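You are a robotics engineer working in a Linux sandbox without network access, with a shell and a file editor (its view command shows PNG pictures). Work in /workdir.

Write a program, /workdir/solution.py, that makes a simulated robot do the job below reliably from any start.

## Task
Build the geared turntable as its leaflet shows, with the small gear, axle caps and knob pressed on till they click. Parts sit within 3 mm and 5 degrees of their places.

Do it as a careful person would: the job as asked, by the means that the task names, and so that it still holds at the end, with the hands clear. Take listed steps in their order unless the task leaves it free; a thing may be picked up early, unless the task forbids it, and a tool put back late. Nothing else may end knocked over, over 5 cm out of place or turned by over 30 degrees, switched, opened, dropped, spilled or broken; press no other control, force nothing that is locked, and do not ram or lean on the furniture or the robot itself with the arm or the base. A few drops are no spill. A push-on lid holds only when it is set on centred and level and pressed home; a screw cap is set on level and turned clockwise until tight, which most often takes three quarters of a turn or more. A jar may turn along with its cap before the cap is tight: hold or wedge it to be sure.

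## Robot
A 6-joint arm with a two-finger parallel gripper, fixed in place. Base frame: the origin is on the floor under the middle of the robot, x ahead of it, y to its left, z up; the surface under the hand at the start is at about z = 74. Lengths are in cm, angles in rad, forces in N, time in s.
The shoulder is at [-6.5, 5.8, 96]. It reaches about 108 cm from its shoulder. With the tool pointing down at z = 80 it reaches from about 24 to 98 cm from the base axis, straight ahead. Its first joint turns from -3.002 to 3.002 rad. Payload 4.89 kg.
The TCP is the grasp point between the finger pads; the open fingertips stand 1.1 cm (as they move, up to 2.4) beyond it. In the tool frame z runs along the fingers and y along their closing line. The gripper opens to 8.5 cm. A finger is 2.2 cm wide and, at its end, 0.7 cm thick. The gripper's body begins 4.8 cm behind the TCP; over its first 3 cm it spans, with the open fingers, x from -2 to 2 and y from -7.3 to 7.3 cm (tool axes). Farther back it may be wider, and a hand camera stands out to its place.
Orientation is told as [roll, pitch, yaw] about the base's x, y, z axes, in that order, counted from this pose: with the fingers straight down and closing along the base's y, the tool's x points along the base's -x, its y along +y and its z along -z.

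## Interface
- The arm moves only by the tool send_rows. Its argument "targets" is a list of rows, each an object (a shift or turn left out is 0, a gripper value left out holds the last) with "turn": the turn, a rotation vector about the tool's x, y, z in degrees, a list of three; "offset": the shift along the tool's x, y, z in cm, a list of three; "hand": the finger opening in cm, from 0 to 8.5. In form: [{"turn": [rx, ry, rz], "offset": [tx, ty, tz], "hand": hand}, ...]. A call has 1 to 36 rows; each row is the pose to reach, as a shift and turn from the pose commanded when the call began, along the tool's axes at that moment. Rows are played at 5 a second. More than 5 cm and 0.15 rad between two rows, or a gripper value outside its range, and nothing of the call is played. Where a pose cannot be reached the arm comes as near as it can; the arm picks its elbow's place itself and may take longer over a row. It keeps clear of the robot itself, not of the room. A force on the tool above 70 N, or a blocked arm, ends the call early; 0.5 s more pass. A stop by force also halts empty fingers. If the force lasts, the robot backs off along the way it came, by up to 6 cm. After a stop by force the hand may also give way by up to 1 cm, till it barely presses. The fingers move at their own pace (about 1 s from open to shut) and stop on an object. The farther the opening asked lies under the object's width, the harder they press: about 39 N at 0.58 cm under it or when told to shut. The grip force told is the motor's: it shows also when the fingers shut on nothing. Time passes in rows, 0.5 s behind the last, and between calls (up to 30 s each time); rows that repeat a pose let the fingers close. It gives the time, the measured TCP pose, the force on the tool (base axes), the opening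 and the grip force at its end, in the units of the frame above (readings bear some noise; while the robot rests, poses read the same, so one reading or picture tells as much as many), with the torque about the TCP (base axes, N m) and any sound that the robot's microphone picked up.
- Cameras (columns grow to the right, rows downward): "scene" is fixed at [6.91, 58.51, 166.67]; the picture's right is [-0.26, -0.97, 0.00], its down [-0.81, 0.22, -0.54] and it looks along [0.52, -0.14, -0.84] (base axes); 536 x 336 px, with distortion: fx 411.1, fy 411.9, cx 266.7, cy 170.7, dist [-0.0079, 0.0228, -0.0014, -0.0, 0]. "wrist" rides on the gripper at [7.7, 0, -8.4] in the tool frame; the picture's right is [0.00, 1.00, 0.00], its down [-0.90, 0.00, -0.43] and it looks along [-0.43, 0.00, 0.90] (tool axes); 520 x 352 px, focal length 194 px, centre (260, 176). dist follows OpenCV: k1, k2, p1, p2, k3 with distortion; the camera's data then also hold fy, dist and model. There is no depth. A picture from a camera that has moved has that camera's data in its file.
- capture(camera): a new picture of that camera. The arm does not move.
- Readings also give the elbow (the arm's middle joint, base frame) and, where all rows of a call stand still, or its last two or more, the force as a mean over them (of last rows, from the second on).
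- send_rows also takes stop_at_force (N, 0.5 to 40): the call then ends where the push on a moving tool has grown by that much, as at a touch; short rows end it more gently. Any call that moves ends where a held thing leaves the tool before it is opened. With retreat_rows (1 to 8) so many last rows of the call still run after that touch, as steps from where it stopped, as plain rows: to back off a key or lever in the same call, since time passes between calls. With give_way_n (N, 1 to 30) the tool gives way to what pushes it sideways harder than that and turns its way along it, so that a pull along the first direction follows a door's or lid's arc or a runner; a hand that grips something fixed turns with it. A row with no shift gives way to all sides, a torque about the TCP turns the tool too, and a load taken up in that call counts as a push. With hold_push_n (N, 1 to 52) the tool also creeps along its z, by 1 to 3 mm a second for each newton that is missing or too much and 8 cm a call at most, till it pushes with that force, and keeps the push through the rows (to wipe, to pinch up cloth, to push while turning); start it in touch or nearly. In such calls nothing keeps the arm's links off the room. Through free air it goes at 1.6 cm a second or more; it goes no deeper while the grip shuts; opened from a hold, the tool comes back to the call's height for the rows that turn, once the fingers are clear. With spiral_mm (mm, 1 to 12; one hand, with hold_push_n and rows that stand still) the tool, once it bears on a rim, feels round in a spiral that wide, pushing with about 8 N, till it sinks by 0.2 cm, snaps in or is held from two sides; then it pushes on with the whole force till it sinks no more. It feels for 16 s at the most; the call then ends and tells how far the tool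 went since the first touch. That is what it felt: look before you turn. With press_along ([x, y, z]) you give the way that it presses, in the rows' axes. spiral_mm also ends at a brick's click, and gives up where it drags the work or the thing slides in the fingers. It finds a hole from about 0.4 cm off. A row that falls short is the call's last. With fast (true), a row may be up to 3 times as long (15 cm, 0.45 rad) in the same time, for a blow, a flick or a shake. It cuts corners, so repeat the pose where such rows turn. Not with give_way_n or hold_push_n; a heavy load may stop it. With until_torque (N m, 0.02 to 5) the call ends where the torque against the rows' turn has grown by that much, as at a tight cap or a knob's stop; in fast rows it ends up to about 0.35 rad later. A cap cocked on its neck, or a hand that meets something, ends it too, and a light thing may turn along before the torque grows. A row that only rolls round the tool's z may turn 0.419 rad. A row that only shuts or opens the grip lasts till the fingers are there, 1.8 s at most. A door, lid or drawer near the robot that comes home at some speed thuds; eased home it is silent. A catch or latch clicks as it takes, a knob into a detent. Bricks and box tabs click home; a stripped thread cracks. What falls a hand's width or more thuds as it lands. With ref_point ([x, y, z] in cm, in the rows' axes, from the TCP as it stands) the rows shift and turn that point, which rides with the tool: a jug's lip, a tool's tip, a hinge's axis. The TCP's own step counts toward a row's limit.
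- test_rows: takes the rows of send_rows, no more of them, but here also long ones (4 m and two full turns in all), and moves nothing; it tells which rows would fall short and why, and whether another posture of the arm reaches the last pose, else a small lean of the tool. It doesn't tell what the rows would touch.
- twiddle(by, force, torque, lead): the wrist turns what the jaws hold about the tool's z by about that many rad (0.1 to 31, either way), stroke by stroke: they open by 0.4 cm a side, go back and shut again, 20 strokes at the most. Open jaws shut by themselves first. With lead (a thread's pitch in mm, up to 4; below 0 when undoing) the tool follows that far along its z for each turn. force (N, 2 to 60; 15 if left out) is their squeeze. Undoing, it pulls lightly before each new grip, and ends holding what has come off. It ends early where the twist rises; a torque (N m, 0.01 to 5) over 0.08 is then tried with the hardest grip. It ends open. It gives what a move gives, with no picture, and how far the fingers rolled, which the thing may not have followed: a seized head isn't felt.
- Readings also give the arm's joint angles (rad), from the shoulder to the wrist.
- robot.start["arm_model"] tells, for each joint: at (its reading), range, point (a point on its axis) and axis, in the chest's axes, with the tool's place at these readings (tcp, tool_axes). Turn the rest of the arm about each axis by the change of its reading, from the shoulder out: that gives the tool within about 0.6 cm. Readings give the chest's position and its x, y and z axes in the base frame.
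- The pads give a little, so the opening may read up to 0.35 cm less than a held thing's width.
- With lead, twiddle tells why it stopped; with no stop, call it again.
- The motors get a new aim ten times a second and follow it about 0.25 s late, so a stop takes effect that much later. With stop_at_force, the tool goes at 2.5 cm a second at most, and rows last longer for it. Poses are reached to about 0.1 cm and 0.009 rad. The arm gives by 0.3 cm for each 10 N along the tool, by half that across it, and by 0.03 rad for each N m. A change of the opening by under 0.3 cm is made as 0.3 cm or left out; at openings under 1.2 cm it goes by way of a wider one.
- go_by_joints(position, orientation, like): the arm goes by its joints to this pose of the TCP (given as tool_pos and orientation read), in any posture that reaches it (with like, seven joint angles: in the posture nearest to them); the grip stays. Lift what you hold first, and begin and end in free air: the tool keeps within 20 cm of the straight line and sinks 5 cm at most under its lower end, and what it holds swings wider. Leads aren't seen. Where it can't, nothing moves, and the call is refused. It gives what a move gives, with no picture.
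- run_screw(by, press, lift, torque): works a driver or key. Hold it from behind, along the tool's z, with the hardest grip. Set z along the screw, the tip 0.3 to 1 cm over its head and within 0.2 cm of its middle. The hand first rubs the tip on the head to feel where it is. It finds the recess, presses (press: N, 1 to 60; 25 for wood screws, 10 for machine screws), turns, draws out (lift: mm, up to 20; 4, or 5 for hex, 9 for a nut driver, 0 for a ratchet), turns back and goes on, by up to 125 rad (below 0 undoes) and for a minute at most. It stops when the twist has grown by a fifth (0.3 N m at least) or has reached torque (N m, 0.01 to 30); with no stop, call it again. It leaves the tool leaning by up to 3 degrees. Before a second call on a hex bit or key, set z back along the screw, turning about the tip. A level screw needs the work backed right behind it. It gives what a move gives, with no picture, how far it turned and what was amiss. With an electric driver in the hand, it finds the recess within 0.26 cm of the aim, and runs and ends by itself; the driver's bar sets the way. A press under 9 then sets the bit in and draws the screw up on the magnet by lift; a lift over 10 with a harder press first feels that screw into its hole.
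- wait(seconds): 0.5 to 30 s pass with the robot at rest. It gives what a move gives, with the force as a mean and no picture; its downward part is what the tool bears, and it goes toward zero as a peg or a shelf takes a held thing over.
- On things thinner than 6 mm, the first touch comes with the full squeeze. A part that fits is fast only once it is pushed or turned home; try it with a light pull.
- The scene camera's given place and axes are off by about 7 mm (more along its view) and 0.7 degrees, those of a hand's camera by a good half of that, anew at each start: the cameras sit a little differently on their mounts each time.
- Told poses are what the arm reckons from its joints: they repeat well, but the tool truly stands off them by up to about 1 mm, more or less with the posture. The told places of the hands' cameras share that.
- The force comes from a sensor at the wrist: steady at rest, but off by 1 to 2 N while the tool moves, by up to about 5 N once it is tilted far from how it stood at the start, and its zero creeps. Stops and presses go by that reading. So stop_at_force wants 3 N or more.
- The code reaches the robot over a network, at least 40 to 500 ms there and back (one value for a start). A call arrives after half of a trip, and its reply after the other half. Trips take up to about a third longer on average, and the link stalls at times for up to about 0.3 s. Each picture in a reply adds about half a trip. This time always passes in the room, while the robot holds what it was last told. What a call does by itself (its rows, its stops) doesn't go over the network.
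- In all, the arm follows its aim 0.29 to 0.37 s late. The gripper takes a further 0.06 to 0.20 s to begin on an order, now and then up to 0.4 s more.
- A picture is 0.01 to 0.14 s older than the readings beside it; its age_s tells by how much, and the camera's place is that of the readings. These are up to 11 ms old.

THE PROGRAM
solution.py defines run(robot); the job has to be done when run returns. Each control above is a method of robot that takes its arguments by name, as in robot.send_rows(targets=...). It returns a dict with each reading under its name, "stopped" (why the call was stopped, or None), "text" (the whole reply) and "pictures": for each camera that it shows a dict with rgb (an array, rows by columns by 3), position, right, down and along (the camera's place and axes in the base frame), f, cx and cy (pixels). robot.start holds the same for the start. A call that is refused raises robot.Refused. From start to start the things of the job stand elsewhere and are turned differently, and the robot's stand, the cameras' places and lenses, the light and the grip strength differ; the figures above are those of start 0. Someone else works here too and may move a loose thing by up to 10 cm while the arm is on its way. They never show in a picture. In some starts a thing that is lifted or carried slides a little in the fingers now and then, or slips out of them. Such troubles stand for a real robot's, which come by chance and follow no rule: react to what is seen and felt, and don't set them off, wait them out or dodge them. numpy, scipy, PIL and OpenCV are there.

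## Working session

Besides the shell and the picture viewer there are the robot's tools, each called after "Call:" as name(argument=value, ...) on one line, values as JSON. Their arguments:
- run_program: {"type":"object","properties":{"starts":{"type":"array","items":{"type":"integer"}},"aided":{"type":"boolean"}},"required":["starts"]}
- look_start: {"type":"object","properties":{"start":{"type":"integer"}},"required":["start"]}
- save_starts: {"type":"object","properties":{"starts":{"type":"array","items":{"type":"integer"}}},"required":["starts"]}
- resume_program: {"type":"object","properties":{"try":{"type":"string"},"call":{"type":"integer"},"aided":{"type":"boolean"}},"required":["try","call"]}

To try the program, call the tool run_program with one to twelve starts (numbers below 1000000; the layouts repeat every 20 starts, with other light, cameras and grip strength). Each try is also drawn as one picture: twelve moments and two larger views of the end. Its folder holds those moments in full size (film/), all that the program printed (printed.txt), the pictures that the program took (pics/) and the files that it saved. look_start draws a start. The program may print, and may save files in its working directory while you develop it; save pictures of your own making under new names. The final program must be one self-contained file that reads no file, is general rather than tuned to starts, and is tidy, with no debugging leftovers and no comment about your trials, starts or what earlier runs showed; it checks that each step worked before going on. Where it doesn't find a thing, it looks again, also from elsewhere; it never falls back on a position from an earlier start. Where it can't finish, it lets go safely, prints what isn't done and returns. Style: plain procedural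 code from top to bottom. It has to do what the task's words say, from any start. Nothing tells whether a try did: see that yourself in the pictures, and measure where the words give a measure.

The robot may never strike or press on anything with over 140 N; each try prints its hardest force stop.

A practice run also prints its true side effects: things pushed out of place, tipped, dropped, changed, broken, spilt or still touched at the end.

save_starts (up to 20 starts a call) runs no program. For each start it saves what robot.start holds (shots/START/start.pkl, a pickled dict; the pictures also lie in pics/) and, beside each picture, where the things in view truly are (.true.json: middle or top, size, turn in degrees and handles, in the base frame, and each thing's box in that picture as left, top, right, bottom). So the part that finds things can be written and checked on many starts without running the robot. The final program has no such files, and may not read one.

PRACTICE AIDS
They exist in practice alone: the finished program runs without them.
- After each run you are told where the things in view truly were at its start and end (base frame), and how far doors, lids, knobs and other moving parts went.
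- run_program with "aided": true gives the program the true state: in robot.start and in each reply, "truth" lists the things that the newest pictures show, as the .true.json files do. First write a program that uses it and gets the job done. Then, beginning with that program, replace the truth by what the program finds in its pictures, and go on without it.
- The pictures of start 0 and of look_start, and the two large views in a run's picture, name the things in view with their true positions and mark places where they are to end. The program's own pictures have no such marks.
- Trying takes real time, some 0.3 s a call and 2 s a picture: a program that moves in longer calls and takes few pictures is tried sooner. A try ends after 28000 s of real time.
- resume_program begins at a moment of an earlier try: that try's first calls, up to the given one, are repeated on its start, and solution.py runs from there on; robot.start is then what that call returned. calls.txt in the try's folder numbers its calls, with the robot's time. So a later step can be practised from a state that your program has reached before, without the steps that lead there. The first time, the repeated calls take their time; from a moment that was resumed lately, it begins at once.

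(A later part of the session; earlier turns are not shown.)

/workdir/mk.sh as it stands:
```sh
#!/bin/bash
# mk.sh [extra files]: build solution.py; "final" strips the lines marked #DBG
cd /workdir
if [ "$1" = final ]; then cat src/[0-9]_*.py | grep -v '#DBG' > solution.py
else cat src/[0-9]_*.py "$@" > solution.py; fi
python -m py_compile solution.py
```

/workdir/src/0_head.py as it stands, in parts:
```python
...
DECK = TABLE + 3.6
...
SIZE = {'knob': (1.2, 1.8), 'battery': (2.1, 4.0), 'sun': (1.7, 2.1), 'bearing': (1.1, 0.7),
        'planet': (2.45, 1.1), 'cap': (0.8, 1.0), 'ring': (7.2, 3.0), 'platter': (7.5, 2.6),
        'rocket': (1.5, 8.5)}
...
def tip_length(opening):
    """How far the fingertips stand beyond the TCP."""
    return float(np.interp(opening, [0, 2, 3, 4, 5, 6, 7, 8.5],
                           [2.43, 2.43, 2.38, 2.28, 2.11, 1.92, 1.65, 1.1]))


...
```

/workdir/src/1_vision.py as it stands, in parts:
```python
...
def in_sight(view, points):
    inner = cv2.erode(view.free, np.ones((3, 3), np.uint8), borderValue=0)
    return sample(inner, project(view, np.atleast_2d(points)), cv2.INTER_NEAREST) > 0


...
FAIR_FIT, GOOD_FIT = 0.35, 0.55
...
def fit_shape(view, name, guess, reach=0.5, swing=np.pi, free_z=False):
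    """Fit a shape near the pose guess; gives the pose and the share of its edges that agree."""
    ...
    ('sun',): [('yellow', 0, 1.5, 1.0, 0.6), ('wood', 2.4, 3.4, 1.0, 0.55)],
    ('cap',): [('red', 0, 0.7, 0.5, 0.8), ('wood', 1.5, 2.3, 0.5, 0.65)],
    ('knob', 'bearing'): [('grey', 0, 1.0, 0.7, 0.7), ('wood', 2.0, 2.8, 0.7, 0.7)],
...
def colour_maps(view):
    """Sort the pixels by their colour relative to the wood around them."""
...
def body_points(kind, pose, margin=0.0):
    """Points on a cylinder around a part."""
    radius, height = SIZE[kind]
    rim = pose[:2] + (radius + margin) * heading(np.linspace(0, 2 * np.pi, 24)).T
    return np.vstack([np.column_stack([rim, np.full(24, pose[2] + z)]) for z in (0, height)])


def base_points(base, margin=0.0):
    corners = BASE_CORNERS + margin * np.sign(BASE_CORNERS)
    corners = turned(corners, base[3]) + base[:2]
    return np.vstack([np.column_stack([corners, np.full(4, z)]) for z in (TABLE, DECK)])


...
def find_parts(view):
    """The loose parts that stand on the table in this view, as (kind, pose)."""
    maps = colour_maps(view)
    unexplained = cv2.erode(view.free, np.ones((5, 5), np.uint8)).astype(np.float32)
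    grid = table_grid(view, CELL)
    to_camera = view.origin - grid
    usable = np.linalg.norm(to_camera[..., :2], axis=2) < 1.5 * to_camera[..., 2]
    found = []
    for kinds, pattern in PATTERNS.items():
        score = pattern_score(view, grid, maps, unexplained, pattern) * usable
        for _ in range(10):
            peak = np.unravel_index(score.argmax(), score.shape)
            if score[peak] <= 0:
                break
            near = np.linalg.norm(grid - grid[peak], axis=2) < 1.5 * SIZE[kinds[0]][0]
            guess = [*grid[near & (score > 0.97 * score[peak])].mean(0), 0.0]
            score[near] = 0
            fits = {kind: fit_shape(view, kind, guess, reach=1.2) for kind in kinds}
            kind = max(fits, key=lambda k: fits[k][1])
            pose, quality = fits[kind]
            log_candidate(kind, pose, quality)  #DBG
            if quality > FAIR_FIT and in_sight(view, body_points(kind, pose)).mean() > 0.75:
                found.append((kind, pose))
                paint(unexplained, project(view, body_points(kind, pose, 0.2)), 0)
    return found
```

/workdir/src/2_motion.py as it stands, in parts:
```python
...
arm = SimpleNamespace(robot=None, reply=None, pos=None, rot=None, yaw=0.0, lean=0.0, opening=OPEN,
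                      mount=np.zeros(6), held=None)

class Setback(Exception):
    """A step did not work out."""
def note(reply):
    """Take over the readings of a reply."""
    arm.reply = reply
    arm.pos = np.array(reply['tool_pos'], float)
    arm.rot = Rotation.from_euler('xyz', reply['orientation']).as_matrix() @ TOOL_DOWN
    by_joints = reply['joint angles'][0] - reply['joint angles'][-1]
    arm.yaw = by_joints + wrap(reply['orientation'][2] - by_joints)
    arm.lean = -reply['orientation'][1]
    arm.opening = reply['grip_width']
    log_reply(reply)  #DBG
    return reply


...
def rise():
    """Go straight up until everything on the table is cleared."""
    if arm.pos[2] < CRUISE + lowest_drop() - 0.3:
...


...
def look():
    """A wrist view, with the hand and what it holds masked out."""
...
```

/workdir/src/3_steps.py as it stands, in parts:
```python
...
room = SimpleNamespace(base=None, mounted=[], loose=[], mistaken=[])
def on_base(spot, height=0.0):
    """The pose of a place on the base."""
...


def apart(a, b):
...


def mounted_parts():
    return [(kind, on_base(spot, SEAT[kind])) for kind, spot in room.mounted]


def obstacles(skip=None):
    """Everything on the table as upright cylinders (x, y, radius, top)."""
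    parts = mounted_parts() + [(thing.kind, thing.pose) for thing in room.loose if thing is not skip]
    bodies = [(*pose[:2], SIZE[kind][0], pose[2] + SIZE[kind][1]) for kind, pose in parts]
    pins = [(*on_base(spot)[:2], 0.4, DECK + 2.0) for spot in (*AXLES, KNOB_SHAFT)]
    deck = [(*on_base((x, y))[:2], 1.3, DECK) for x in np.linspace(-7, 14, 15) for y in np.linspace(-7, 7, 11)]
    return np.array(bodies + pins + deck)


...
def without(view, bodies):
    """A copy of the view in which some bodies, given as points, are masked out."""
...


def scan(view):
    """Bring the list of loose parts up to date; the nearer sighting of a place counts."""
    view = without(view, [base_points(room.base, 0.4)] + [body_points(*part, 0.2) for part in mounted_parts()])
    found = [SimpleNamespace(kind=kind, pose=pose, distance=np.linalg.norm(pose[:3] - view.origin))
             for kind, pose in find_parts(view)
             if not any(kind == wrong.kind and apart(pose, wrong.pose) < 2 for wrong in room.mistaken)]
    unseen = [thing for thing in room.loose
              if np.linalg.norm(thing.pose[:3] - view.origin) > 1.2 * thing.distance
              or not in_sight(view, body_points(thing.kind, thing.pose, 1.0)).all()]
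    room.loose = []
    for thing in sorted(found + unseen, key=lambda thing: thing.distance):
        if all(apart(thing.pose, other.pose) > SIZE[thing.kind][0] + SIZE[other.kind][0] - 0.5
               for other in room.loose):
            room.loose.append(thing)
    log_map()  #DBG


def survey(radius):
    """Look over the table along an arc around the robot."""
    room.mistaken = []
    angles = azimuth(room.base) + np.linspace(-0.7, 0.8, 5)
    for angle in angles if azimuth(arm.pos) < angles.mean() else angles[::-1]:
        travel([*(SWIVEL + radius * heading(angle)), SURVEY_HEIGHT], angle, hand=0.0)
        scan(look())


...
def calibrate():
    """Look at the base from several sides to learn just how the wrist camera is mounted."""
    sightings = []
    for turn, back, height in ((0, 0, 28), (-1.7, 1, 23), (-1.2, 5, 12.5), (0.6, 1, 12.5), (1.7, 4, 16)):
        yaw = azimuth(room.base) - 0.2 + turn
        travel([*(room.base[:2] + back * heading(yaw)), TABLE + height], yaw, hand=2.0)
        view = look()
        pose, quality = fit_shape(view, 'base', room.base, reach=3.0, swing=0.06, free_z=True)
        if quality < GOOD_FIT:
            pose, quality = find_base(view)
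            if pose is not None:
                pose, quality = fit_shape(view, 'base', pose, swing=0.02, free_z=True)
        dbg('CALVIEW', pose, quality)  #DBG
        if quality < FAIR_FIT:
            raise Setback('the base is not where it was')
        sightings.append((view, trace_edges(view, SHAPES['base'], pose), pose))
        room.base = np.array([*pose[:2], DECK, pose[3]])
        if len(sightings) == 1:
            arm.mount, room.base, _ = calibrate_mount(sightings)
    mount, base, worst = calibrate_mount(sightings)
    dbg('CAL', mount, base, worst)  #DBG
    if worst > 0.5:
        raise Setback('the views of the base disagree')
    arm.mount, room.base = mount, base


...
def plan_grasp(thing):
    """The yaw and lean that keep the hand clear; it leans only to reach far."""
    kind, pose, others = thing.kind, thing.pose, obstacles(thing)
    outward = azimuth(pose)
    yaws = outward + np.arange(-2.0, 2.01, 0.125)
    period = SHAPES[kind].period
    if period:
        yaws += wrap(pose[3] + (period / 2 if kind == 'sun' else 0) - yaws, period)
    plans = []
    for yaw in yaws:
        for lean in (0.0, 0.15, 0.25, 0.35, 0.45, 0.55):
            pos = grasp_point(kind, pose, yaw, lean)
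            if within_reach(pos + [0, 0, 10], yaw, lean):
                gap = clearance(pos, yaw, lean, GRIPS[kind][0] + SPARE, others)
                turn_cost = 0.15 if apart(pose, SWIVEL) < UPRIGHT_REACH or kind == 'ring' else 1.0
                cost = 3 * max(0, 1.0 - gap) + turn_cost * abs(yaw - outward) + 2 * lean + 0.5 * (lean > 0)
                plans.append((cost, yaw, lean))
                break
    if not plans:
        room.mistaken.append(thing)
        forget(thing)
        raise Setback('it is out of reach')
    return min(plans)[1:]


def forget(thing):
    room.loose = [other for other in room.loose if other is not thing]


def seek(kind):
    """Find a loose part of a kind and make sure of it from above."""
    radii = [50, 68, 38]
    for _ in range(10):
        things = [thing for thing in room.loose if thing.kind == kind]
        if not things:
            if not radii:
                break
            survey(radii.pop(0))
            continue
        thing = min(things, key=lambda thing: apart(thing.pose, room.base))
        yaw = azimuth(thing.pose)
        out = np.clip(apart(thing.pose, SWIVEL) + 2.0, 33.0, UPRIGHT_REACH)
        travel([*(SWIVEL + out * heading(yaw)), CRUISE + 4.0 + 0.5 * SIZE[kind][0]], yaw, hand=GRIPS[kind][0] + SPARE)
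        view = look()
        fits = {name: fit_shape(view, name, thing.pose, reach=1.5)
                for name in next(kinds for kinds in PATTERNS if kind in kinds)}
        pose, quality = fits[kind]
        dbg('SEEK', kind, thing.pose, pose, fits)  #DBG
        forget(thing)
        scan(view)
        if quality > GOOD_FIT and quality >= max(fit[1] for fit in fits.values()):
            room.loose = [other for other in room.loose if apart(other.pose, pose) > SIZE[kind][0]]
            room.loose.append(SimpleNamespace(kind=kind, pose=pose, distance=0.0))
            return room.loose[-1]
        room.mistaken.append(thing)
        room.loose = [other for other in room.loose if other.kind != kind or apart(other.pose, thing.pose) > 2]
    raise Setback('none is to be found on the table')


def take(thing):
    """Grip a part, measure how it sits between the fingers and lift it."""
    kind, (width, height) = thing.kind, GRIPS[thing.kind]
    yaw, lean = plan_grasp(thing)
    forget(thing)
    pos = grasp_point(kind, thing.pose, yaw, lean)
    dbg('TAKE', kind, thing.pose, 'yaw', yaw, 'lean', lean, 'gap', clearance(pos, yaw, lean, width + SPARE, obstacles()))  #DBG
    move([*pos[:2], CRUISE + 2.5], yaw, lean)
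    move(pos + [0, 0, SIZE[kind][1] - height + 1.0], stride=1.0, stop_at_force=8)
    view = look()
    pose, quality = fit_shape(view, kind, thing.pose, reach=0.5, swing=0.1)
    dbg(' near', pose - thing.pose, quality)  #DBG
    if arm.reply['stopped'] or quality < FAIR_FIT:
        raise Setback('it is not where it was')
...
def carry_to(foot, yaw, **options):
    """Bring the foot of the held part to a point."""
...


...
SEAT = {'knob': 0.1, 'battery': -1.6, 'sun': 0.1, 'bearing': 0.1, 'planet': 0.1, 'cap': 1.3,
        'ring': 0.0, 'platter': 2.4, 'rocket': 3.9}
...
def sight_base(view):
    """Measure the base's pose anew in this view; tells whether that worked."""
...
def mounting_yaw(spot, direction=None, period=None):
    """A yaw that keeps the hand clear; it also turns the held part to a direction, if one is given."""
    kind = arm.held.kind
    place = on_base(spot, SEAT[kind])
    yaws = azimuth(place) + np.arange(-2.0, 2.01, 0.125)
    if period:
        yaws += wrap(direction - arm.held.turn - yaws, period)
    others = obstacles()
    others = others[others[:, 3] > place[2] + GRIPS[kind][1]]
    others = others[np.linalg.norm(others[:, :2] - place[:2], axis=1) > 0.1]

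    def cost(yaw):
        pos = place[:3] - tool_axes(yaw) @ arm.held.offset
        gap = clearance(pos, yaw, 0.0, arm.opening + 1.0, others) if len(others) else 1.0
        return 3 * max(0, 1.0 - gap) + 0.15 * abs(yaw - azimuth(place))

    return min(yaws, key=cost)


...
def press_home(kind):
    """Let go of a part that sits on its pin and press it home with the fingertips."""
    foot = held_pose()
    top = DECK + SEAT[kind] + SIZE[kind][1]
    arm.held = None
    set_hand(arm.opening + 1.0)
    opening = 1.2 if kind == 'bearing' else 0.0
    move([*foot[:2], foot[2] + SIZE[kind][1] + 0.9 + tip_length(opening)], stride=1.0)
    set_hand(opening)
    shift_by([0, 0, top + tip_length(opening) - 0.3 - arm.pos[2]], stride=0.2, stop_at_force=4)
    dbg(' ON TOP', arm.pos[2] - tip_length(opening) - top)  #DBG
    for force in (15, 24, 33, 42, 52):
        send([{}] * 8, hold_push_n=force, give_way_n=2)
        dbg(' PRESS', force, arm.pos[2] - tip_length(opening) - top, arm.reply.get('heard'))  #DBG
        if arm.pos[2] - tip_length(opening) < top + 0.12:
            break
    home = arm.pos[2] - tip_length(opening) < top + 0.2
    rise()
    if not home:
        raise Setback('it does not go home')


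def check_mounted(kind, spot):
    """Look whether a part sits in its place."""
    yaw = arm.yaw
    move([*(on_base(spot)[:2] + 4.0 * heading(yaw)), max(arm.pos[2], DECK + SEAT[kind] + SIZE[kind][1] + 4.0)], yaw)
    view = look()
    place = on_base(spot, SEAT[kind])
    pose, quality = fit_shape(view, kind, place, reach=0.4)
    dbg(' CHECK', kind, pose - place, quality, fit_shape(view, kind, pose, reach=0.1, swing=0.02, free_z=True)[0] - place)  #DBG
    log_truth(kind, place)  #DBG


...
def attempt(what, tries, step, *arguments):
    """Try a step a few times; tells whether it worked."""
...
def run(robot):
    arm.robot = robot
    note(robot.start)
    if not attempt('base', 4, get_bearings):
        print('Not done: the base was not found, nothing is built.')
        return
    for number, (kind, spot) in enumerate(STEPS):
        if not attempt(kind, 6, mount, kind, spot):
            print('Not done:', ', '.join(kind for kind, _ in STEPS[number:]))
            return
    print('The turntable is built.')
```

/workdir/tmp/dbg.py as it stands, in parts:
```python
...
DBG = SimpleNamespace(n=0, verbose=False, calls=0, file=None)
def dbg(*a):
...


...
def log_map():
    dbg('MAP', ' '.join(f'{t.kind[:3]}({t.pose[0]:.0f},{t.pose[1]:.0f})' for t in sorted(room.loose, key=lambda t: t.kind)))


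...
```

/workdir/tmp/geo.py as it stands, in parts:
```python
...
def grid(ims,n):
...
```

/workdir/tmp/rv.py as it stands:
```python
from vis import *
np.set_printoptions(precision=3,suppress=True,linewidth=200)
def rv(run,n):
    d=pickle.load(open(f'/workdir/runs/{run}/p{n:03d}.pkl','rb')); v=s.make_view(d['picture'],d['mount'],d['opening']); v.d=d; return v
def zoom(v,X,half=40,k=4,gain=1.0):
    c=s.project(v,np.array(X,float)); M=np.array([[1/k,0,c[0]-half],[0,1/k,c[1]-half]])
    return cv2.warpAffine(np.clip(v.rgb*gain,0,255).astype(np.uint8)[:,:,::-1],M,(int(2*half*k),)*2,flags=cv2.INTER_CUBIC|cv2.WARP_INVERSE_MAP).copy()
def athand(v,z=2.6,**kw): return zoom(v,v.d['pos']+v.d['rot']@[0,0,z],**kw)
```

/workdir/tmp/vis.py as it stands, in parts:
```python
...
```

```bash
cd /workdir && grep -n 'TAKE battery' runs/014_start1/log.txt; awk '/TAKE battery/{f=1} f{print; n++} n>32{exit}' runs/014_start1/log.txt | cut -c1-260
```

```text
107:TAKE battery [97.348 29.844 74.     0.376] yaw 0.37644597066796504 lean 0.35 gap 6.259788679736911
128:TAKE battery [89.335 14.747 74.     0.172] yaw 0.17152625931785578 lean 0.0 gap 3.051000000000002
TAKE battery [97.348 29.844 74.     0.376] yaw 0.37644597066796504 lean 0.35 gap 6.259788679736911
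   . 131.0 [96.62, 29.51, 86.23] [0.0, -0.353, 0.374] F [-0.7, 0.1, 0.6] T [-0.01, -0.08, -0.02] w 4.33 0.1 
   . 133.8 [96.63, 29.53, 81.62] [0.0, -0.353, 0.374] F [-0.6, -0.1, 0.9] T [0.03, -0.04, -0.02] w 4.33 0.0 
   picture 27 call 71
 near [-0.075  0.047  0.     0.015] 0.7875
   . 135.2 [96.53, 29.59, 81.64] [0.0, -0.353, 0.374] F [-0.3, 0.0, 0.6] T [0.02, -0.01, -0.01] w 4.33 0.0 
   . 137.2 [96.48, 29.63, 79.05] [0.0, -0.353, 0.374] F [-0.6, -0.2, 0.9] T [0.04, -0.04, 0.0] w 4.33 0.2 
   . 138.8 [96.48, 29.63, 79.08] [0.0, -0.353, 0.376] F [-0.4, -0.2, 1.2] T [-0.01, -0.03, -0.02] w 3.0 41.9 {'mean force': [-0.58, -0.21, 1.15]}
   picture 28 call 75
 gripped [-0.029 -0.054  0.011] -0.02235412939295206 0.6379310344827587 w 3.0
   . 140.9 [96.46, 29.66, 88.79] [0.0, -0.353, 0.374] F [-0.6, -0.2, -1.3] T [0.05, -0.11, -0.01] w 3.0 41.8 
PUT DOWN battery [89.283 14.694] 0.1746405229007697
   . 143.1 [88.49, 14.53, 88.84] [0.0, -0.352, 0.176] F [-0.6, 0.5, -0.1] T [-0.05, -0.02, -0.03] w 3.0 41.7 
   . 147.1 [88.45, 14.59, 81.61] [0.0, -0.352, 0.178] F [-1.1, 0.3, 0.9] T [-0.04, -0.06, -0.03] w 3.0 41.5 
   . 150.9 [88.47, 14.61, 79.08] [0.0, -0.352, 0.178] F [-1.2, 0.3, 1.1] T [-0.03, -0.11, -0.03] w 3.0 42.1 {'stopped': 'stopped in row 15: the force on the tool changed by as much as was asked; the commanded pose now lies on the r'}
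   . 152.1 [88.47, 14.61, 79.08] [0.0, -0.352, 0.178] F [-1.0, 0.2, 0.4] T [-0.01, -0.11, -0.03] w 3.99 0.1 {'mean force': [-0.87, 0.27, 0.66]}
   . 153.8 [88.47, 14.6, 86.14] [0.0, -0.352, 0.178] F [-1.2, -0.2, 0.3] T [0.04, -0.15, -0.02] w 3.99 0.1 
   . 155.6 [89.65, 14.78, 88.81] [-0.004, 0.0, 0.174] F [-0.4, 0.1, -0.5] T [-0.03, -0.05, 0.0] w 4.29 0.1 
   picture 29 call 83
SEEK battery [89.283 14.694 74.     0.172] [89.335 14.747 74.     0.172] {'battery': (array([89.335, 14.747, 74.   ,  0.172]), 0.9625)}
MAP bat(89,15) bea(97,43) bea(38,44) bea(44,46) bea(3,41) bea(46,74) bea(68,69) bea(74,64) bea(69,-69) cap(32,33) cap(53,62) pla(43,57) pla(66,49) pla(50,68) pla(81,41) rin(83,2) roc(45,54) roc(64,64) sun(70,54)
TAKE battery [89.335 14.747 74.     0.172] yaw 0.17152625931785578 lean 0.0 gap 3.051000000000002
   . 157.7 [89.35, 14.7, 86.2] [-0.004, 0.0, 0.174] F [-0.2, 0.1, 0.7] T [-0.03, -0.03, 0.02] w 4.29 0.1 
   . 160.5 [89.31, 14.88, 81.4] [0.009, 0.0, 0.175] F [-0.3, 0.2, 0.9] T [-0.03, -0.04, 0.02] w 4.29 0.1 
   picture 30 call 86
 near [-0.015 -0.004  0.     0.004] 0.875
   . 161.9 [89.31, 14.72, 81.36] [-0.003, 0.0, 0.166] F [-0.7, 0.4, 0.1] T [-0.05, -0.09, 0.01] w 4.29 0.1 
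   . 163.7 [89.36, 14.72, 78.82] [-0.003, 0.0, 0.166] F [-0.5, 0.2, 0.6] T [-0.04, -0.07, 0.01] w 4.29 0.1 
   . 165.2 [89.36, 14.72, 78.84] [-0.003, 0.0, 0.166] F [0.1, 0.2, 0.7] T [-0.01, -0.01, 0.01] w 3.0 42.1 {'mean force': [-0.1, 0.23, 0.86]}
   picture 31 call 90
 gripped [-0.015 -0.021  0.   ] -0.016426756293012046 0.8214285714285714 w 3.0
   . 167.1 [89.33, 14.71, 88.5] [-0.003, -0.002, 0.166] F [-0.2, 0.1, -0.3] T [-0.02, -0.04, 0.0] w 0.0 31.4 {'stopped': 'stopped in row 5: the held thing left the tool; the commanded pose is now the measured one'}
SETBACK battery it slipped out of the fingers
```

```bash
cd /workdir
grep -v '^   \.\|^CALVIEW' runs/014_start6/log.txt | cut -c1-200 | awk '/SEEK planet \[48/{f=1} f{print; n++} n>40{exit}' | grep -v '^MAP' | head -40; grep -B2 'cap(49,59)' runs/014_start6/log.txt | head -4 | cut -c1-100; grep -B2 'cap(48,31)' runs/014_start6/log.txt | head -4 | cut -c1-100
```

```text
SEEK planet [48.844 31.849 74.     0.008] [48.825 31.869 74.     0.011] {'planet': (array([48.825, 31.869, 74.   ,  0.011]), 0.7828054298642534)}
TAKE planet [48.825 31.869 74.     0.011] yaw -0.33819699776209866 lean 0.0 gap 1.4484639259312002
   picture 54 call 206
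 near [-0.004  0.049  0.    -0.001] 0.8894472361809045
   picture 55 call 210
 gripped [0.015 0.032 0.   ] -2.5990932200568514e-05 0.8837209302325582 w 4.83
   picture 56 call 213
 in hand [0.006 0.011 0.   ] 0.0013695602464884882 0.861271676300578
 base [-0.051  0.005 -0.015 -0.002] 1.0
 teeth sun [ 0.016  0.046  0.1   -0.283] 0.8495575221238938
 aligned [-0.083 -0.023  2.74  -0.684]
 LOWERED 0.010164810609887803 None
   picture 57 call 219
 CHECK planet [ 0.004 -0.011  0.     0.012] 0.6851851851851852 [-0.006 -0.072  0.267  0.011]
 TRUE [(array([-0.04,  0.07]), -28.0, 0, np.float64(0.0))]
   picture 58 call 221
   picture 59 call 223
   picture 60 call 225
   picture 61 call 227
   picture 62 call 229
   picture 63 call 231
   picture 64 call 233
   picture 65 call 235
   picture 66 call 237
   picture 67 call 239
   picture 68 call 241
   picture 69 call 243
   picture 70 call 245
   picture 43 call 158
SEEK bearing [44.622 51.445 74.     0.   ] [44.687 51.496 74.     0.   ] {'knob': (array([44.708, 51
MAP bea(45,51) cap(34,24) cap(41,58) cap(30,51) cap(49,59) cap(50,62) cap(48,31) kno(64,-27) pla(55,
--
   picture 38 call 132
SEEK bearing [32.259 30.226 74.     0.   ] [32.308 30.299 74.     0.   ] {'knob': (array([32.358, 30
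MAP bea(32,30) bea(45,51) cap(34,24) cap(48,31) cap(29,51) cap(41,58) kno(52,51) kno(64,-27) pla(55,
--
```

```bash
cd /workdir/tmp && cat > t_p.py <<'E'
from rv import *
ims=[]
for n in (38,43):
    v=rv('014_start6',n); s.DBG.cands=[]; s.find_parts(v)
    for c in s.DBG.cands: print(n,c[0],c[1],round(c[2],2))
    m=s.colour_maps(v)
    ims+= [np.clip(v.rgb[:,:,::-1],0,255).astype(np.uint8), (np.dstack([m['grey'],m['wood']*.5,m['red']])*255).astype(np.uint8)]
cv2.imwrite('a.png',grid(ims,2))
E
python t_p.py
```

```text
38 rocket [44.647 51.93  74.     0.   ] 0.63
38 planet [48.807 31.904 74.     0.012] 0.82
38 cap [34.078 24.159 74.     0.   ] 0.75
38 cap [29.46  50.965 74.     0.   ] 1.0
38 cap [48.27  31.154 74.     0.   ] 0.44
38 cap [50.309 32.165 74.     0.   ] 0.46
38 bearing [32.308 30.3   74.     0.   ] 0.76
38 bearing [44.696 51.521 74.     0.   ] 0.72
38 knob [44.886 17.181 74.     0.   ] 0.29
43 rocket [52.433 51.069 74.     0.   ] 0.98
43 planet [54.587 40.322 74.    -0.102] 0.78
43 planet [49.406 61.234 74.    -0.158] 0.83
43 cap [29.514 50.96  74.     0.   ] 0.98
43 cap [41.408 58.282 74.     0.   ] 1.0
43 cap [49.409 33.52  74.     0.   ] 0.42
43 cap [49.43  33.489 74.     0.   ] 0.37
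43 cap [50.311 32.598 74.     0.   ] 0.39
43 cap [48.607 58.874 74.     0.   ] 0.65
43 cap [50.063 62.418 74.     0.   ] 0.42
43 cap [48.598 58.874 74.     0.   ] 0.62
43 bearing [44.687 51.494 74.     0.   ] 0.74
```

View /workdir/tmp/a.png

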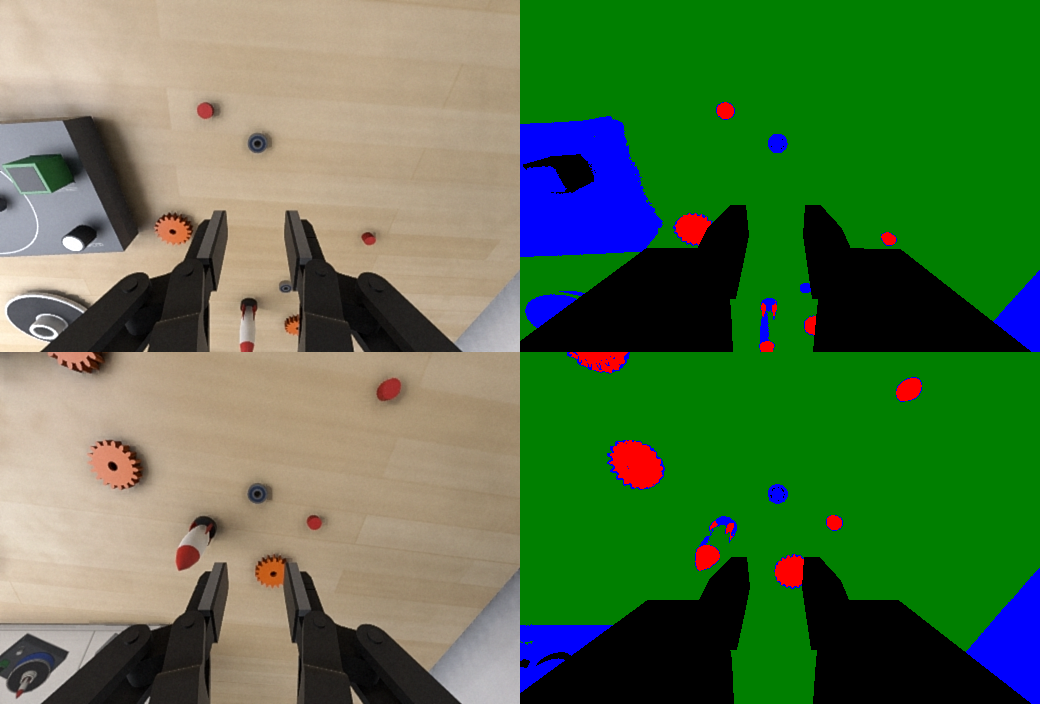

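```bash
cd /workdir && python - <<'E'
def sub(p,a,b):
    t=open(p).read(); assert a in t,(p,a); open(p,'w').write(t.replace(a,b))
V,M,S='src/1_vision.py','src/2_motion.py','src/3_steps.py'
sub(V,"""            if quality > FAIR_FIT and in_sight(view, body_points(kind, pose)).mean() > 0.75:
""","""            if quality > (GOOD_FIT if kind in ('cap', 'rocket', 'platter') else FAIR_FIT):
""")
sub(V,"('wood', 1.5, 2.3, 0.5, 0.65)]","('wood', 1.5, 2.3, 0.5, 0.75)]")
sub(M,"mount=np.zeros(6), held=None)","mount=np.zeros(6), held=None, clicked=False)")
sub(M,"""    arm.opening = reply['grip_width']
""","""    arm.opening = reply['grip_width']
    heard = str(reply.get('heard'))
    arm.clicked = (arm.clicked or 'snap' in heard) and 'pop' not in heard
""")
t=open(S).read()
a=t.index('def scan(view):'); b=t.index('def survey(')
t=t[:a]+'''def scan(view):
    """Bring the list of loose parts up to date with a view."""
    view = without(view, [base_points(room.base, 0.4)] + [body_points(*part, 0.2) for part in mounted_parts()])
    found = [SimpleNamespace(kind=kind, pose=pose) for kind, pose in find_parts(view)]
    for thing in room.loose:
        plain_to_see = (np.linalg.norm(thing.pose[:3] - view.origin) < 30
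                        and in_sight(view, body_points(thing.kind, thing.pose, 2.0)).all())
        if not plain_to_see and not among(thing, found):
            found.append(thing)
    room.loose = [thing for thing in found if not among(thing, room.mistaken)]
    log_map()  #DBG


'''+t[b:]
t=t.replace('''def mounted_parts():''','''def among(thing, others):
    return any(thing.kind == other.kind and apart(thing.pose, other.pose) < 1.0 + SIZE[thing.kind][0]
               for other in others)


def mounted_parts():''')
t=t.replace(", distance=0.0)",")")
t=t.replace('''        forget(thing)
        scan(view)
        if quality > GOOD_FIT and quality >= max(fit[1] for fit in fits.values()):
            room.loose = [other for other in room.loose if apart(other.pose, pose) > SIZE[kind][0]]
            room.loose.append(SimpleNamespace(kind=kind, pose=pose))
            return room.loose[-1]
        room.mistaken.append(thing)
        room.loose = [other for other in room.loose if other.kind != kind or apart(other.pose, thing.pose) > 2]
''','''        if quality > GOOD_FIT and quality >= max(fit[1] for fit in fits.values()):
            scan(view)
            room.loose = [other for other in room.loose if apart(other.pose, pose) > SIZE[kind][0]]
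            return SimpleNamespace(kind=kind, pose=pose)
        room.mistaken.append(thing)
        scan(view)
''')
t=t.replace("""    yaw, lean = plan_grasp(thing)
    forget(thing)
""","""    yaw, lean = plan_grasp(thing)
""")
t=t.replace("""        room.mistaken.append(thing)
        forget(thing)
        raise Setback('it is out of reach')""","""        room.mistaken.append(thing)
        raise Setback('it is out of reach')""")
t=t.replace('''def forget(thing):
    room.loose = [other for other in room.loose if other is not thing]


''','')
t=t.replace("kind, pose, others = thing.kind, thing.pose, obstacles(thing)","kind, pose, others = thing.kind, thing.pose, obstacles()")
t=t.replace("def obstacles(skip=None):","def obstacles():").replace(" for thing in room.loose if thing is not skip]"," for thing in room.loose]")
t=t.replace('''        if arm.pos[2] - tip_length(opening) < top + 0.12:
            break
    home = arm.pos[2] - tip_length(opening) < top + 0.2
    rise()
''','''        home = arm.pos[2] - tip_length(opening) < top + 0.15 and (arm.clicked or kind == 'bearing')
        if home:
            break
    rise()
''')
t=t.replace('''    kind = arm.held.kind
    carry_to([*place[:2], DECK + max(''','''    kind, arm.clicked = arm.held.kind, False
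    carry_to([*place[:2], DECK + max(''')
t=t.replace('''    view = look()
    place = on_base(spot, SEAT[kind])
    pose, quality = fit_shape(view, kind, place, reach=0.4)
''','''    view = look()
    room.mounted.append((kind, spot))
    sight_base(view)
    place = on_base(spot, SEAT[kind])
    pose, quality = fit_shape(view, kind, place, reach=0.4)
''').replace('''    check_mounted(kind, spot)
    room.mounted.append((kind, spot))
''','''    check_mounted(kind, spot)
''')
t=t.replace("if not attempt(kind, 6, mount, kind, spot):","if not attempt(kind, 3, mount, kind, spot):")
t=t.replace("radii = [50, 68, 38]","radii = [60]")
open(S,'w').write(t)
sub('tmp/dbg.py',"t.kind[:3]","t.kind[:4]")
E
./mk.sh tmp/dbg.py && cat > tmp/lg.sh <<'E'
#!/bin/bash
# lg.sh run pattern : filtered log
grep -v '^   \.\|^   picture\|^CALVIEW\|^MAP' /workdir/runs/$1/log.txt | sed 's/\(\.[0-9][0-9][0-9]\)[0-9]*/\1/g; s/np.float64//g; s/array//g; s/; the commanded pose.*one//; s/stopped in row//' | cut -c1-${W:-150}
E
chmod +x tmp/lg.sh
```

```text
(no output)
```

Call:
run_program(starts=[6,0,3,4,5,7], aided=true)

```text
start 6: the program ran to its end; ended at 902 s after 369 calls; force stops 0; side effects: none; picture: runs/015_start6/film.png
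truly, at the start (base frame, cm): turntable base middle [62.9, 17.0, 76.8], turned 143.0 degrees; battery middle [85.9, 16.4, 76.0], turned -158.0 degrees; axle bearing middle [32.3, 30.4, 74.3], turned 140.0 degrees; planet gear middle [54.6, 40.4, 74.5], turned 104.0 degrees; axle bearing middle [72.7, 42.8, 74.3], turned -51.0 degrees; planet gear middle [48.8, 31.9, 74.5], turned -130.0 degrees; axle bearing middle [44.7, 51.5, 74.3], turned -98.0 degrees; planet gear middle [49.5, 61.3, 74.5], turned -99.0 degrees; ring gear middle [83.8, -5.8, 75.5], turned 100.0 degrees; platter middle [81.4, 30.8, 75.3], turned -155.0 degrees; model rocket middle [52.4, 51.1, 78.2], turned 178.0 degrees; axle cap middle [34.1, 24.2, 74.5], turned 91.0 degrees; axle cap middle [29.5, 51.0, 74.5], turned 46.0 degrees; axle cap middle [41.5, 58.3, 74.5], turned -133.0 degrees; small gear middle [67.6, 51.5, 75.0], turned 171.0 degrees; speed knob middle [65.9, 35.4, 74.9], turned 55.0 degrees
truly, at the end (base frame, cm): turntable base middle [62.9, 17.0, 76.8], turned 143.0 degrees; battery middle [54.2, 19.3, 78.0], turned -127.0 degrees; ring gear middle [65.7, 15.0, 79.1], turned 117.0 degrees; platter middle [65.7, 14.9, 81.3], turned -164.0 degrees; model rocket middle [65.7, 14.9, 85.4], turned 147.0 degrees; speed knob middle [58.9, 25.7, 78.7], turned 50.0 degrees
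base: the base is not where it was
base: the views of the base disagree
The turntable is built.

start 0: the program ran to its end; ended at 781 s after 384 calls; force stops 0; side effects: none; picture: runs/015_start0/film.png
truly, at the start (base frame, cm): turntable base middle [62.7, 40.0, 76.8], turned -42.0 degrees; battery middle [50.8, 27.8, 76.0], turned -162.0 degrees; axle bearing middle [36.4, 58.2, 74.3], turned -94.0 degrees; planet gear middle [63.7, 69.5, 74.5], turned -37.0 degrees; axle bearing middle [55.6, 56.3, 74.3], turned 27.0 degrees; planet gear middle [45.0, 66.2, 74.5], turned -72.0 degrees; axle bearing middle [50.6, 75.1, 74.3], turned -136.0 degrees; planet gear middle [41.3, 43.2, 74.5], turned 168.0 degrees; ring gear middle [90.1, 11.0, 75.5], turned -103.0 degrees; platter middle [79.9, 48.7, 75.3], turned -48.0 degrees; model rocket middle [93.3, 39.5, 78.2], turned -84.0 degrees; axle cap middle [67.8, 63.2, 74.5], turned -83.0 degrees; axle cap middle [39.0, 35.7, 74.5], turned -139.0 degrees; axle cap middle [40.4, 62.1, 74.5], turned -103.0 degrees; small gear middle [30.6, 47.2, 75.0], turned 75.0 degrees; speed knob middle [62.5, 21.9, 74.9], turned -42.0 degrees
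truly, at the end (base frame, cm): turntable base middle [62.5, 39.8, 76.8], turned -41.0 degrees; battery middle [71.0, 36.9, 78.0], turned -130.0 degrees; ring gear middle [59.9, 42.1, 79.1], turned -75.0 degrees; platter middle [59.9, 42.1, 81.3], turned -43.0 degrees; model rocket middle [59.9, 42.1, 85.4], turned -68.0 degrees; speed knob middle [65.8, 30.9, 78.7], turned -35.0 degrees; turntable leaflet middle [89.3, 67.7, 87.3], turned -47.0 degrees
The turntable is built.

start 3: the program ran to its end; ended at 777 s after 361 calls; force stops 0; side effects: none; picture: runs/015_start3/film.png
truly, at the start (base frame, cm): turntable base middle [44.9, 36.3, 76.8], turned -129.0 degrees; battery middle [71.3, 12.1, 76.0], turned -113.0 degrees; axle bearing middle [26.0, 40.8, 74.3], turned -79.0 degrees; planet gear middle [54.0, 52.6, 74.5], turned 45.0 degrees; axle bearing middle [64.2, 30.7, 74.3], turned 134.0 degrees; planet gear middle [40.2, 58.0, 74.5], turned -66.0 degrees; axle bearing middle [32.1, 73.8, 74.3], turned 27.0 degrees; planet gear middle [38.0, 68.2, 74.5], turned 142.0 degrees; ring gear middle [94.2, 25.7, 75.5], turned 61.0 degrees; platter middle [76.7, 40.4, 75.3], turned 130.0 degrees; model rocket middle [55.4, 23.3, 78.2], turned 120.0 degrees; axle cap middle [54.3, 71.2, 74.5], turned -7.0 degrees; axle cap middle [28.3, 30.2, 74.5], turned -156.0 degrees; axle cap middle [20.9, 45.5, 74.5], turned 77.0 degrees; small gear middle [35.3, 52.9, 75.0], turned 105.0 degrees
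truly, at the end (base frame, cm): turntable base middle [44.9, 36.2, 76.8], turned -130.0 degrees; battery middle [42.3, 27.6, 78.0], turned -40.0 degrees; ring gear middle [47.1, 38.7, 79.1], turned 69.0 degrees; platter middle [47.1, 38.6, 81.3], turned 148.0 degrees; model rocket middle [47.0, 38.6, 85.4], turned 139.0 degrees; speed knob middle [36.1, 32.7, 78.7], turned 19.0 degrees
The turntable is built.

start 4: the program ran to its end; ended at 558 s after 265 calls; force stops 0; side effects: none; picture: runs/015_start4/film.png
truly, at the start (base frame, cm): turntable base middle [60.0, 27.1, 76.8], turned -91.0 degrees; battery middle [74.6, 0.6, 76.0], turned -51.0 degrees; axle bearing middle [51.4, 11.6, 74.3], turned 91.0 degrees; planet gear middle [68.8, 59.4, 74.5], turned -78.0 degrees; axle bearing middle [86.6, 43.9, 74.3], turned -31.0 degrees; planet gear middle [75.4, 37.3, 74.5], turned -159.0 degrees; axle bearing middle [61.1, 44.8, 74.3], turned 87.0 degrees; planet gear middle [57.8, 50.5, 74.5], turned 95.0 degrees; ring gear middle [50.9, -15.0, 75.5], turned -149.0 degrees; platter middle [78.8, 18.4, 75.3], turned -103.0 degrees; model rocket middle [44.4, 52.6, 78.2], turned -52.0 degrees; axle cap middle [80.9, 60.4, 74.5], turned -32.0 degrees; axle cap middle [64.5, 51.7, 74.5], turned 20.0 degrees; axle cap middle [37.9, 56.4, 74.5], turned 68.0 degrees; small gear middle [69.7, 47.3, 75.0], turned -67.0 degrees; speed knob middle [64.6, 10.3, 74.9], turned 44.0 degrees
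truly, at the end (base frame, cm): turntable base middle [60.0, 27.0, 76.8], turned -91.0 degrees; battery middle [63.3, 18.6, 78.0], turned -90.0 degrees; axle bearing middle [63.3, 32.3, 78.1], turned 83.0 degrees; planet gear middle [68.8, 59.4, 74.5], turned -78.0 degrees; axle bearing middle [77.6, 45.7, 74.3], turned -27.0 degrees; planet gear middle [75.4, 37.3, 74.5], turned -159.0 degrees; axle bearing middle [60.0, 26.8, 78.1], turned 130.0 degrees; planet gear middle [57.8, 50.5, 74.5], turned 95.0 degrees; ring gear middle [50.9, -15.0, 75.5], turned -149.0 degrees; platter middle [78.8, 18.4, 75.3], turned -103.0 degrees; model rocket middle [44.4, 52.6, 78.2], turned -52.0 degrees; axle cap middle [80.9, 60.4, 74.5], turned -32.0 degrees; axle cap middle [64.5, 51.7, 74.5], turned 20.0 degrees; axle cap middle [37.9, 56.4, 74.5], turned 68.0 degrees; small gear middle [60.0, 30.5, 78.7], turned -75.0 degrees; speed knob middle [55.2, 18.8, 78.7], turned 55.0 degrees
bearing: none is to be found on the table
bearing: none is to be found on the table
bearing: none is to be found on the table
bearing: none is to be found on the table
Not done: bearing, planet, planet, planet, cap, cap, cap, ring, platter, rocket

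start 5: the program ran to its end; ended at 740 s after 418 calls; force stops 0; side effects: none; picture: runs/015_start5/film.png
truly, at the start (base frame, cm): turntable base middle [71.5, 7.0, 76.8], turned -90.0 degrees; battery middle [95.5, 3.0, 76.0], turned -122.0 degrees; axle bearing middle [91.4, 21.2, 74.3], turned -160.0 degrees; planet gear middle [85.5, 34.7, 74.5], turned 54.0 degrees; axle bearing middle [75.4, 52.1, 74.3], turned 13.0 degrees; planet gear middle [60.0, 25.9, 74.5], turned -24.0 degrees; axle bearing middle [59.1, 7.0, 74.3], turned 162.0 degrees; planet gear middle [66.9, 49.7, 74.5], turned 146.0 degrees; ring gear middle [65.5, -30.2, 75.5], turned -39.0 degrees; platter middle [93.4, -14.5, 75.3], turned 151.0 degrees; model rocket middle [61.8, 34.4, 78.2], turned -75.0 degrees; axle cap middle [69.9, 24.0, 74.5], turned -38.0 degrees; axle cap middle [72.8, 30.1, 74.5], turned 153.0 degrees; small gear middle [84.2, 48.6, 75.0], turned -118.0 degrees; speed knob middle [60.3, -7.1, 74.9], turned 100.0 degrees
truly, at the end (base frame, cm): turntable base middle [71.3, 6.7, 76.8], turned -90.0 degrees; battery middle [74.8, -1.5, 78.0], turned -90.0 degrees; ring gear middle [71.4, 10.2, 79.1], turned -4.0 degrees; platter middle [71.4, 10.2, 81.3], turned 170.0 degrees; model rocket middle [71.4, 10.2, 85.4], turned -97.0 degrees; speed knob middle [66.8, -1.6, 78.7], turned 106.0 degrees; turntable leaflet middle [113.9, 19.0, 87.3], turned -94.0 degrees
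cap: it is not where it was
The turntable is built.

start 7: the program ran to its end; ended at 819 s after 373 calls; force stops 0; side effects: none; picture: runs/015_start7/film.png
truly, at the start (base frame, cm): turntable base middle [47.1, 46.8, 76.8], turned -49.0 degrees; battery middle [59.0, 34.2, 76.0], turned -31.0 degrees; axle bearing middle [28.5, 79.9, 74.3], turned 51.0 degrees; planet gear middle [66.1, 65.5, 74.5], turned -44.0 degrees; axle bearing middle [21.3, 49.0, 74.3], turned -45.0 degrees; planet gear middle [30.7, 58.5, 74.5], turned 28.0 degrees; axle bearing middle [58.3, 63.5, 74.3], turned -101.0 degrees; planet gear middle [13.5, 76.4, 74.5], turned -156.0 degrees; ring gear middle [78.6, 26.0, 75.5], turned 140.0 degrees; platter middle [72.3, 48.9, 75.3], turned -57.0 degrees; model rocket middle [18.6, 57.0, 78.2], turned 38.0 degrees; axle cap middle [27.1, 71.8, 74.5], turned 179.0 degrees; axle cap middle [28.6, 46.5, 74.5], turned 27.0 degrees; axle cap middle [18.1, 70.3, 74.5], turned 148.0 degrees; small gear middle [58.0, 53.9, 75.0], turned 48.0 degrees; speed knob middle [55.2, 25.8, 74.9], turned 145.0 degrees
truly, at the end (base frame, cm): turntable base middle [46.9, 46.7, 76.8], turned -50.0 degrees; battery middle [54.8, 42.5, 78.0], turned -50.0 degrees; ring gear middle [44.7, 49.4, 79.1], turned 171.0 degrees; platter middle [44.6, 49.4, 81.3], turned -41.0 degrees; model rocket middle [44.6, 49.4, 85.4], turned 9.0 degrees; speed knob middle [48.7, 37.4, 78.7], turned 157.0 degrees; turntable leaflet middle [71.1, 84.7, 87.3], turned -47.0 degrees
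The turntable is built.
```

```bash
cd /workdir; tmp/lg.sh 015_start6 | head -3; tmp/lg.sh 015_start6 | awk '/SEEK cap/{n++} n>=3{print}'; echo; tmp/lg.sh 015_start4 | tail -22
```

```text
SETBACK base the base is not where it was
CAL [ 0.291 -0.377  0.453  0.006 -0.001  0.003] [65.729 14.812 77.6    2.495] 218.502
SETBACK base the views of the base disagree
SEEK cap [29.563 50.989 74.     0.   ] [29.568 50.99  74.     0.   ] {'cap': (([29.568, 50.99 , 74.   ,  0.   ]), 0.895)}
TAKE cap [29.568 50.99  74.     0.   ] yaw 1.137 lean 0.0 gap 14.035
 near [-0.022 -0.023  0.     0.   ] 1.0
 gripped [-0.036 -0.043 -0.   ] 0.0 0.937 w 1.56
 in hand [-0.014 -0.     0.   ] 0.0 0.939
 base [-0.002 -0.022 -0.001  0.001] 0.995
 aligned [ 0.017  0.025  1.56  -3.384]
 LOWERED 0.459 None
 SPIRAL 0.110  3: it sank and bears again, or is held from two sides
 ON TOP 0.079
 PRESS 15 -0.060 snap
 base [-0.008  0.03  -0.013  0.   ] 0.976
 CHECK cap [-0.012 -0.006  0.     0.   ] 0.833 [ 0.044  0.006 -0.195  0.   ]
 TRUE [(([0.01, 0.04]), -5.0, 0, (0.0))]
SEEK ring [83.796 -5.83  74.     0.   ] [83.832 -5.924 74.     0.   ] {'ring': (([83.832, -5.924, 74.   ,  0.   ]), 0.775)}
TAKE ring [83.832 -5.924 74.     0.   ] yaw -0.075 lean 0.0 gap 7.280
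 near [-0.064  0.064  0.     0.   ] 0.759
 gripped [ 0.001 -0.018 -0.   ] 0.0 0.758 w 0.88
 in hand [ 0.021 -0.008 -0.   ] 0.0 0.832
 base [ 0.002 -0.023 -0.022  0.   ] 0.889
 teeth planet [ 0.026 -0.01   0.1   -0.007] 0.506
  ring wants -3.068
 teeth planet [-0.026  0.008  0.1   -0.004] 0.502
  ring wants -2.993
 teeth planet [-0.021 -0.02   0.1   -0.014] 0.539
  ring wants -3.209
 aligned [-0.008 -0.016  2.847 -2.161]
 LOWERED 0.044 None
 base [-0.005 -0.008  0.    -0.   ] 0.680
 CHECK ring [ 0.072 -0.012  0.     0.   ] 0.600 [ 0.079 -0.011  0.021  0.   ]
 TRUE [(([0.06, 0.16]), 117.0, 0, (0.0))]
SEEK platter [81.357 30.772 74.     0.   ] [81.39  30.743 74.     0.   ] {'platter': (([81.39 , 30.743, 74.   ,  0.   ]), 0.986)}
TAKE platter [81.39  30.743 74.     0.   ] yaw 0.387 lean 0.0 gap 5.329
 near [ 0.009 -0.046  0.     0.   ] 1.0
 gripped [-0.011 -0.048  0.   ] 0.0 1.0 w 4.39
 in hand [-0.008  0.002  0.   ] 0.0 0.972
 base [-0.01   0.002  0.     0.   ] 0.981
 aligned [ 0.045 -0.007  1.19  -2.649]
 LOWERED 0.019 None
 base [0.017 0.004 0.    0.001] 1.0
 CHECK platter [ 0.068 -0.011  0.     0.   ] 0.992 [ 0.066 -0.012 -0.031  0.   ]
 TRUE [(([0.05, 0.05]), -164.0, 0, (0.0))]
SEEK rocket [52.516 51.03  74.     0.   ] [52.493 51.051 74.     0.   ] {'rocket': (([52.493, 51.051, 74.   ,  0.   ]), 0.975)}
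TAKE rocket [52.493 51.051 74.     0.   ] yaw 0.832 lean 0.0 gap 14.667
 near [-0.017 -0.026  0.     0.   ] 1.0
 gripped [ 0.019 -0.04   0.   ] 0.0 0.945 w 2.45
 in hand [-0.028 -0.041 -0.   ] 0.0 0.783
 base [-0.02  -0.019  0.    -0.   ] 1.0
 platter [ 0.076 -0.016 -1.5    0.   ] 0.977
 aligned [-0.009 -0.014  1.8   -3.083]
 LOWERED -0.289 None
 base [ 0.011  0.046  0.    -0.   ] 0.964
 CHECK rocket [-0.011 -0.082  0.     0.   ] 0.605 [ 0.148 -0.049 -0.82   0.   ]
 TRUE [(([0.06, 0.02]), 147.0, 0, (-0.4))]

 base [ 0.012 -0.011  0.009  0.001] 0.962
 aligned [-0.01  -0.011  2.65  -4.819]
 LOWERED 1.810 None
 SPIRAL 1.678  3: it sank and bears again, or is held from two sides
 ON TOP 1.640
 PRESS 15 1.439 None
 PRESS 24 0.170 None
 PRESS 33 -0.030 None
 base [-0.012 -0.093 -0.024 -0.001] 0.956
 CHECK bearing [ 0.041 -0.004  0.     0.   ] 0.65 [ 0.023 -0.013  0.082  0.   ]
 TRUE [(([ 0.02, -0.04]), 83.0, 0, (0.0))]
SEEK bearing [77.289 45.277 74.     0.   ] [77.601 45.677 74.     0.   ] {'knob': (([77.662, 45.796, 74.   ,  0.   ]), 0.388), 'bearing': (([77.601, 4
SEEK bearing [-22.259  58.755  74.      0.   ] [-22.437  58.761  74.      0.   ] {'knob': (([-23.625,  59.828,  74.   ,   0.   ]), 0.0), 'bearing': ((
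SEEK bearing [77.232 45.258 74.     0.   ] [77.59  45.685 74.     0.   ] {'knob': (([77.647, 45.798, 74.   ,  0.   ]), 0.291), 'bearing': (([77.59 , 4
SEEK bearing [93.638 38.13  74.     0.   ] [93.385 37.102 74.     0.   ] {'knob': (([93.561, 38.819, 74.   ,  0.   ]), 0.208), 'bearing': (([93.385, 3
SETBACK bearing none is to be found on the table
SEEK bearing [45.642 54.391 74.     0.   ] [45.597 53.399 74.     0.   ] {'knob': (([45.035, 53.337, 74.   ,  0.   ]), 0.319), 'bearing': (([45.597, 5
SETBACK bearing none is to be found on the table
SEEK bearing [90.461 19.193 74.     0.   ] [91.375 18.622 74.     0.   ] {'knob': (([90.761, 17.724, 74.   ,  0.   ]), 0.222), 'bearing': (([91.375, 1
SEEK bearing [93.615 28.323 74.     0.   ] [94.044 26.938 74.     0.   ] {'knob': (([94.471, 28.8  , 74.   ,  0.   ]), 0.222), 'bearing': (([94.044, 2
SEEK bearing [77.567 45.665 74.     0.   ] [77.587 45.691 74.     0.   ] {'knob': (([77.592, 45.809, 74.   ,  0.   ]), 0.333), 'bearing': (([77.587, 4
SETBACK bearing none is to be found on the table
```

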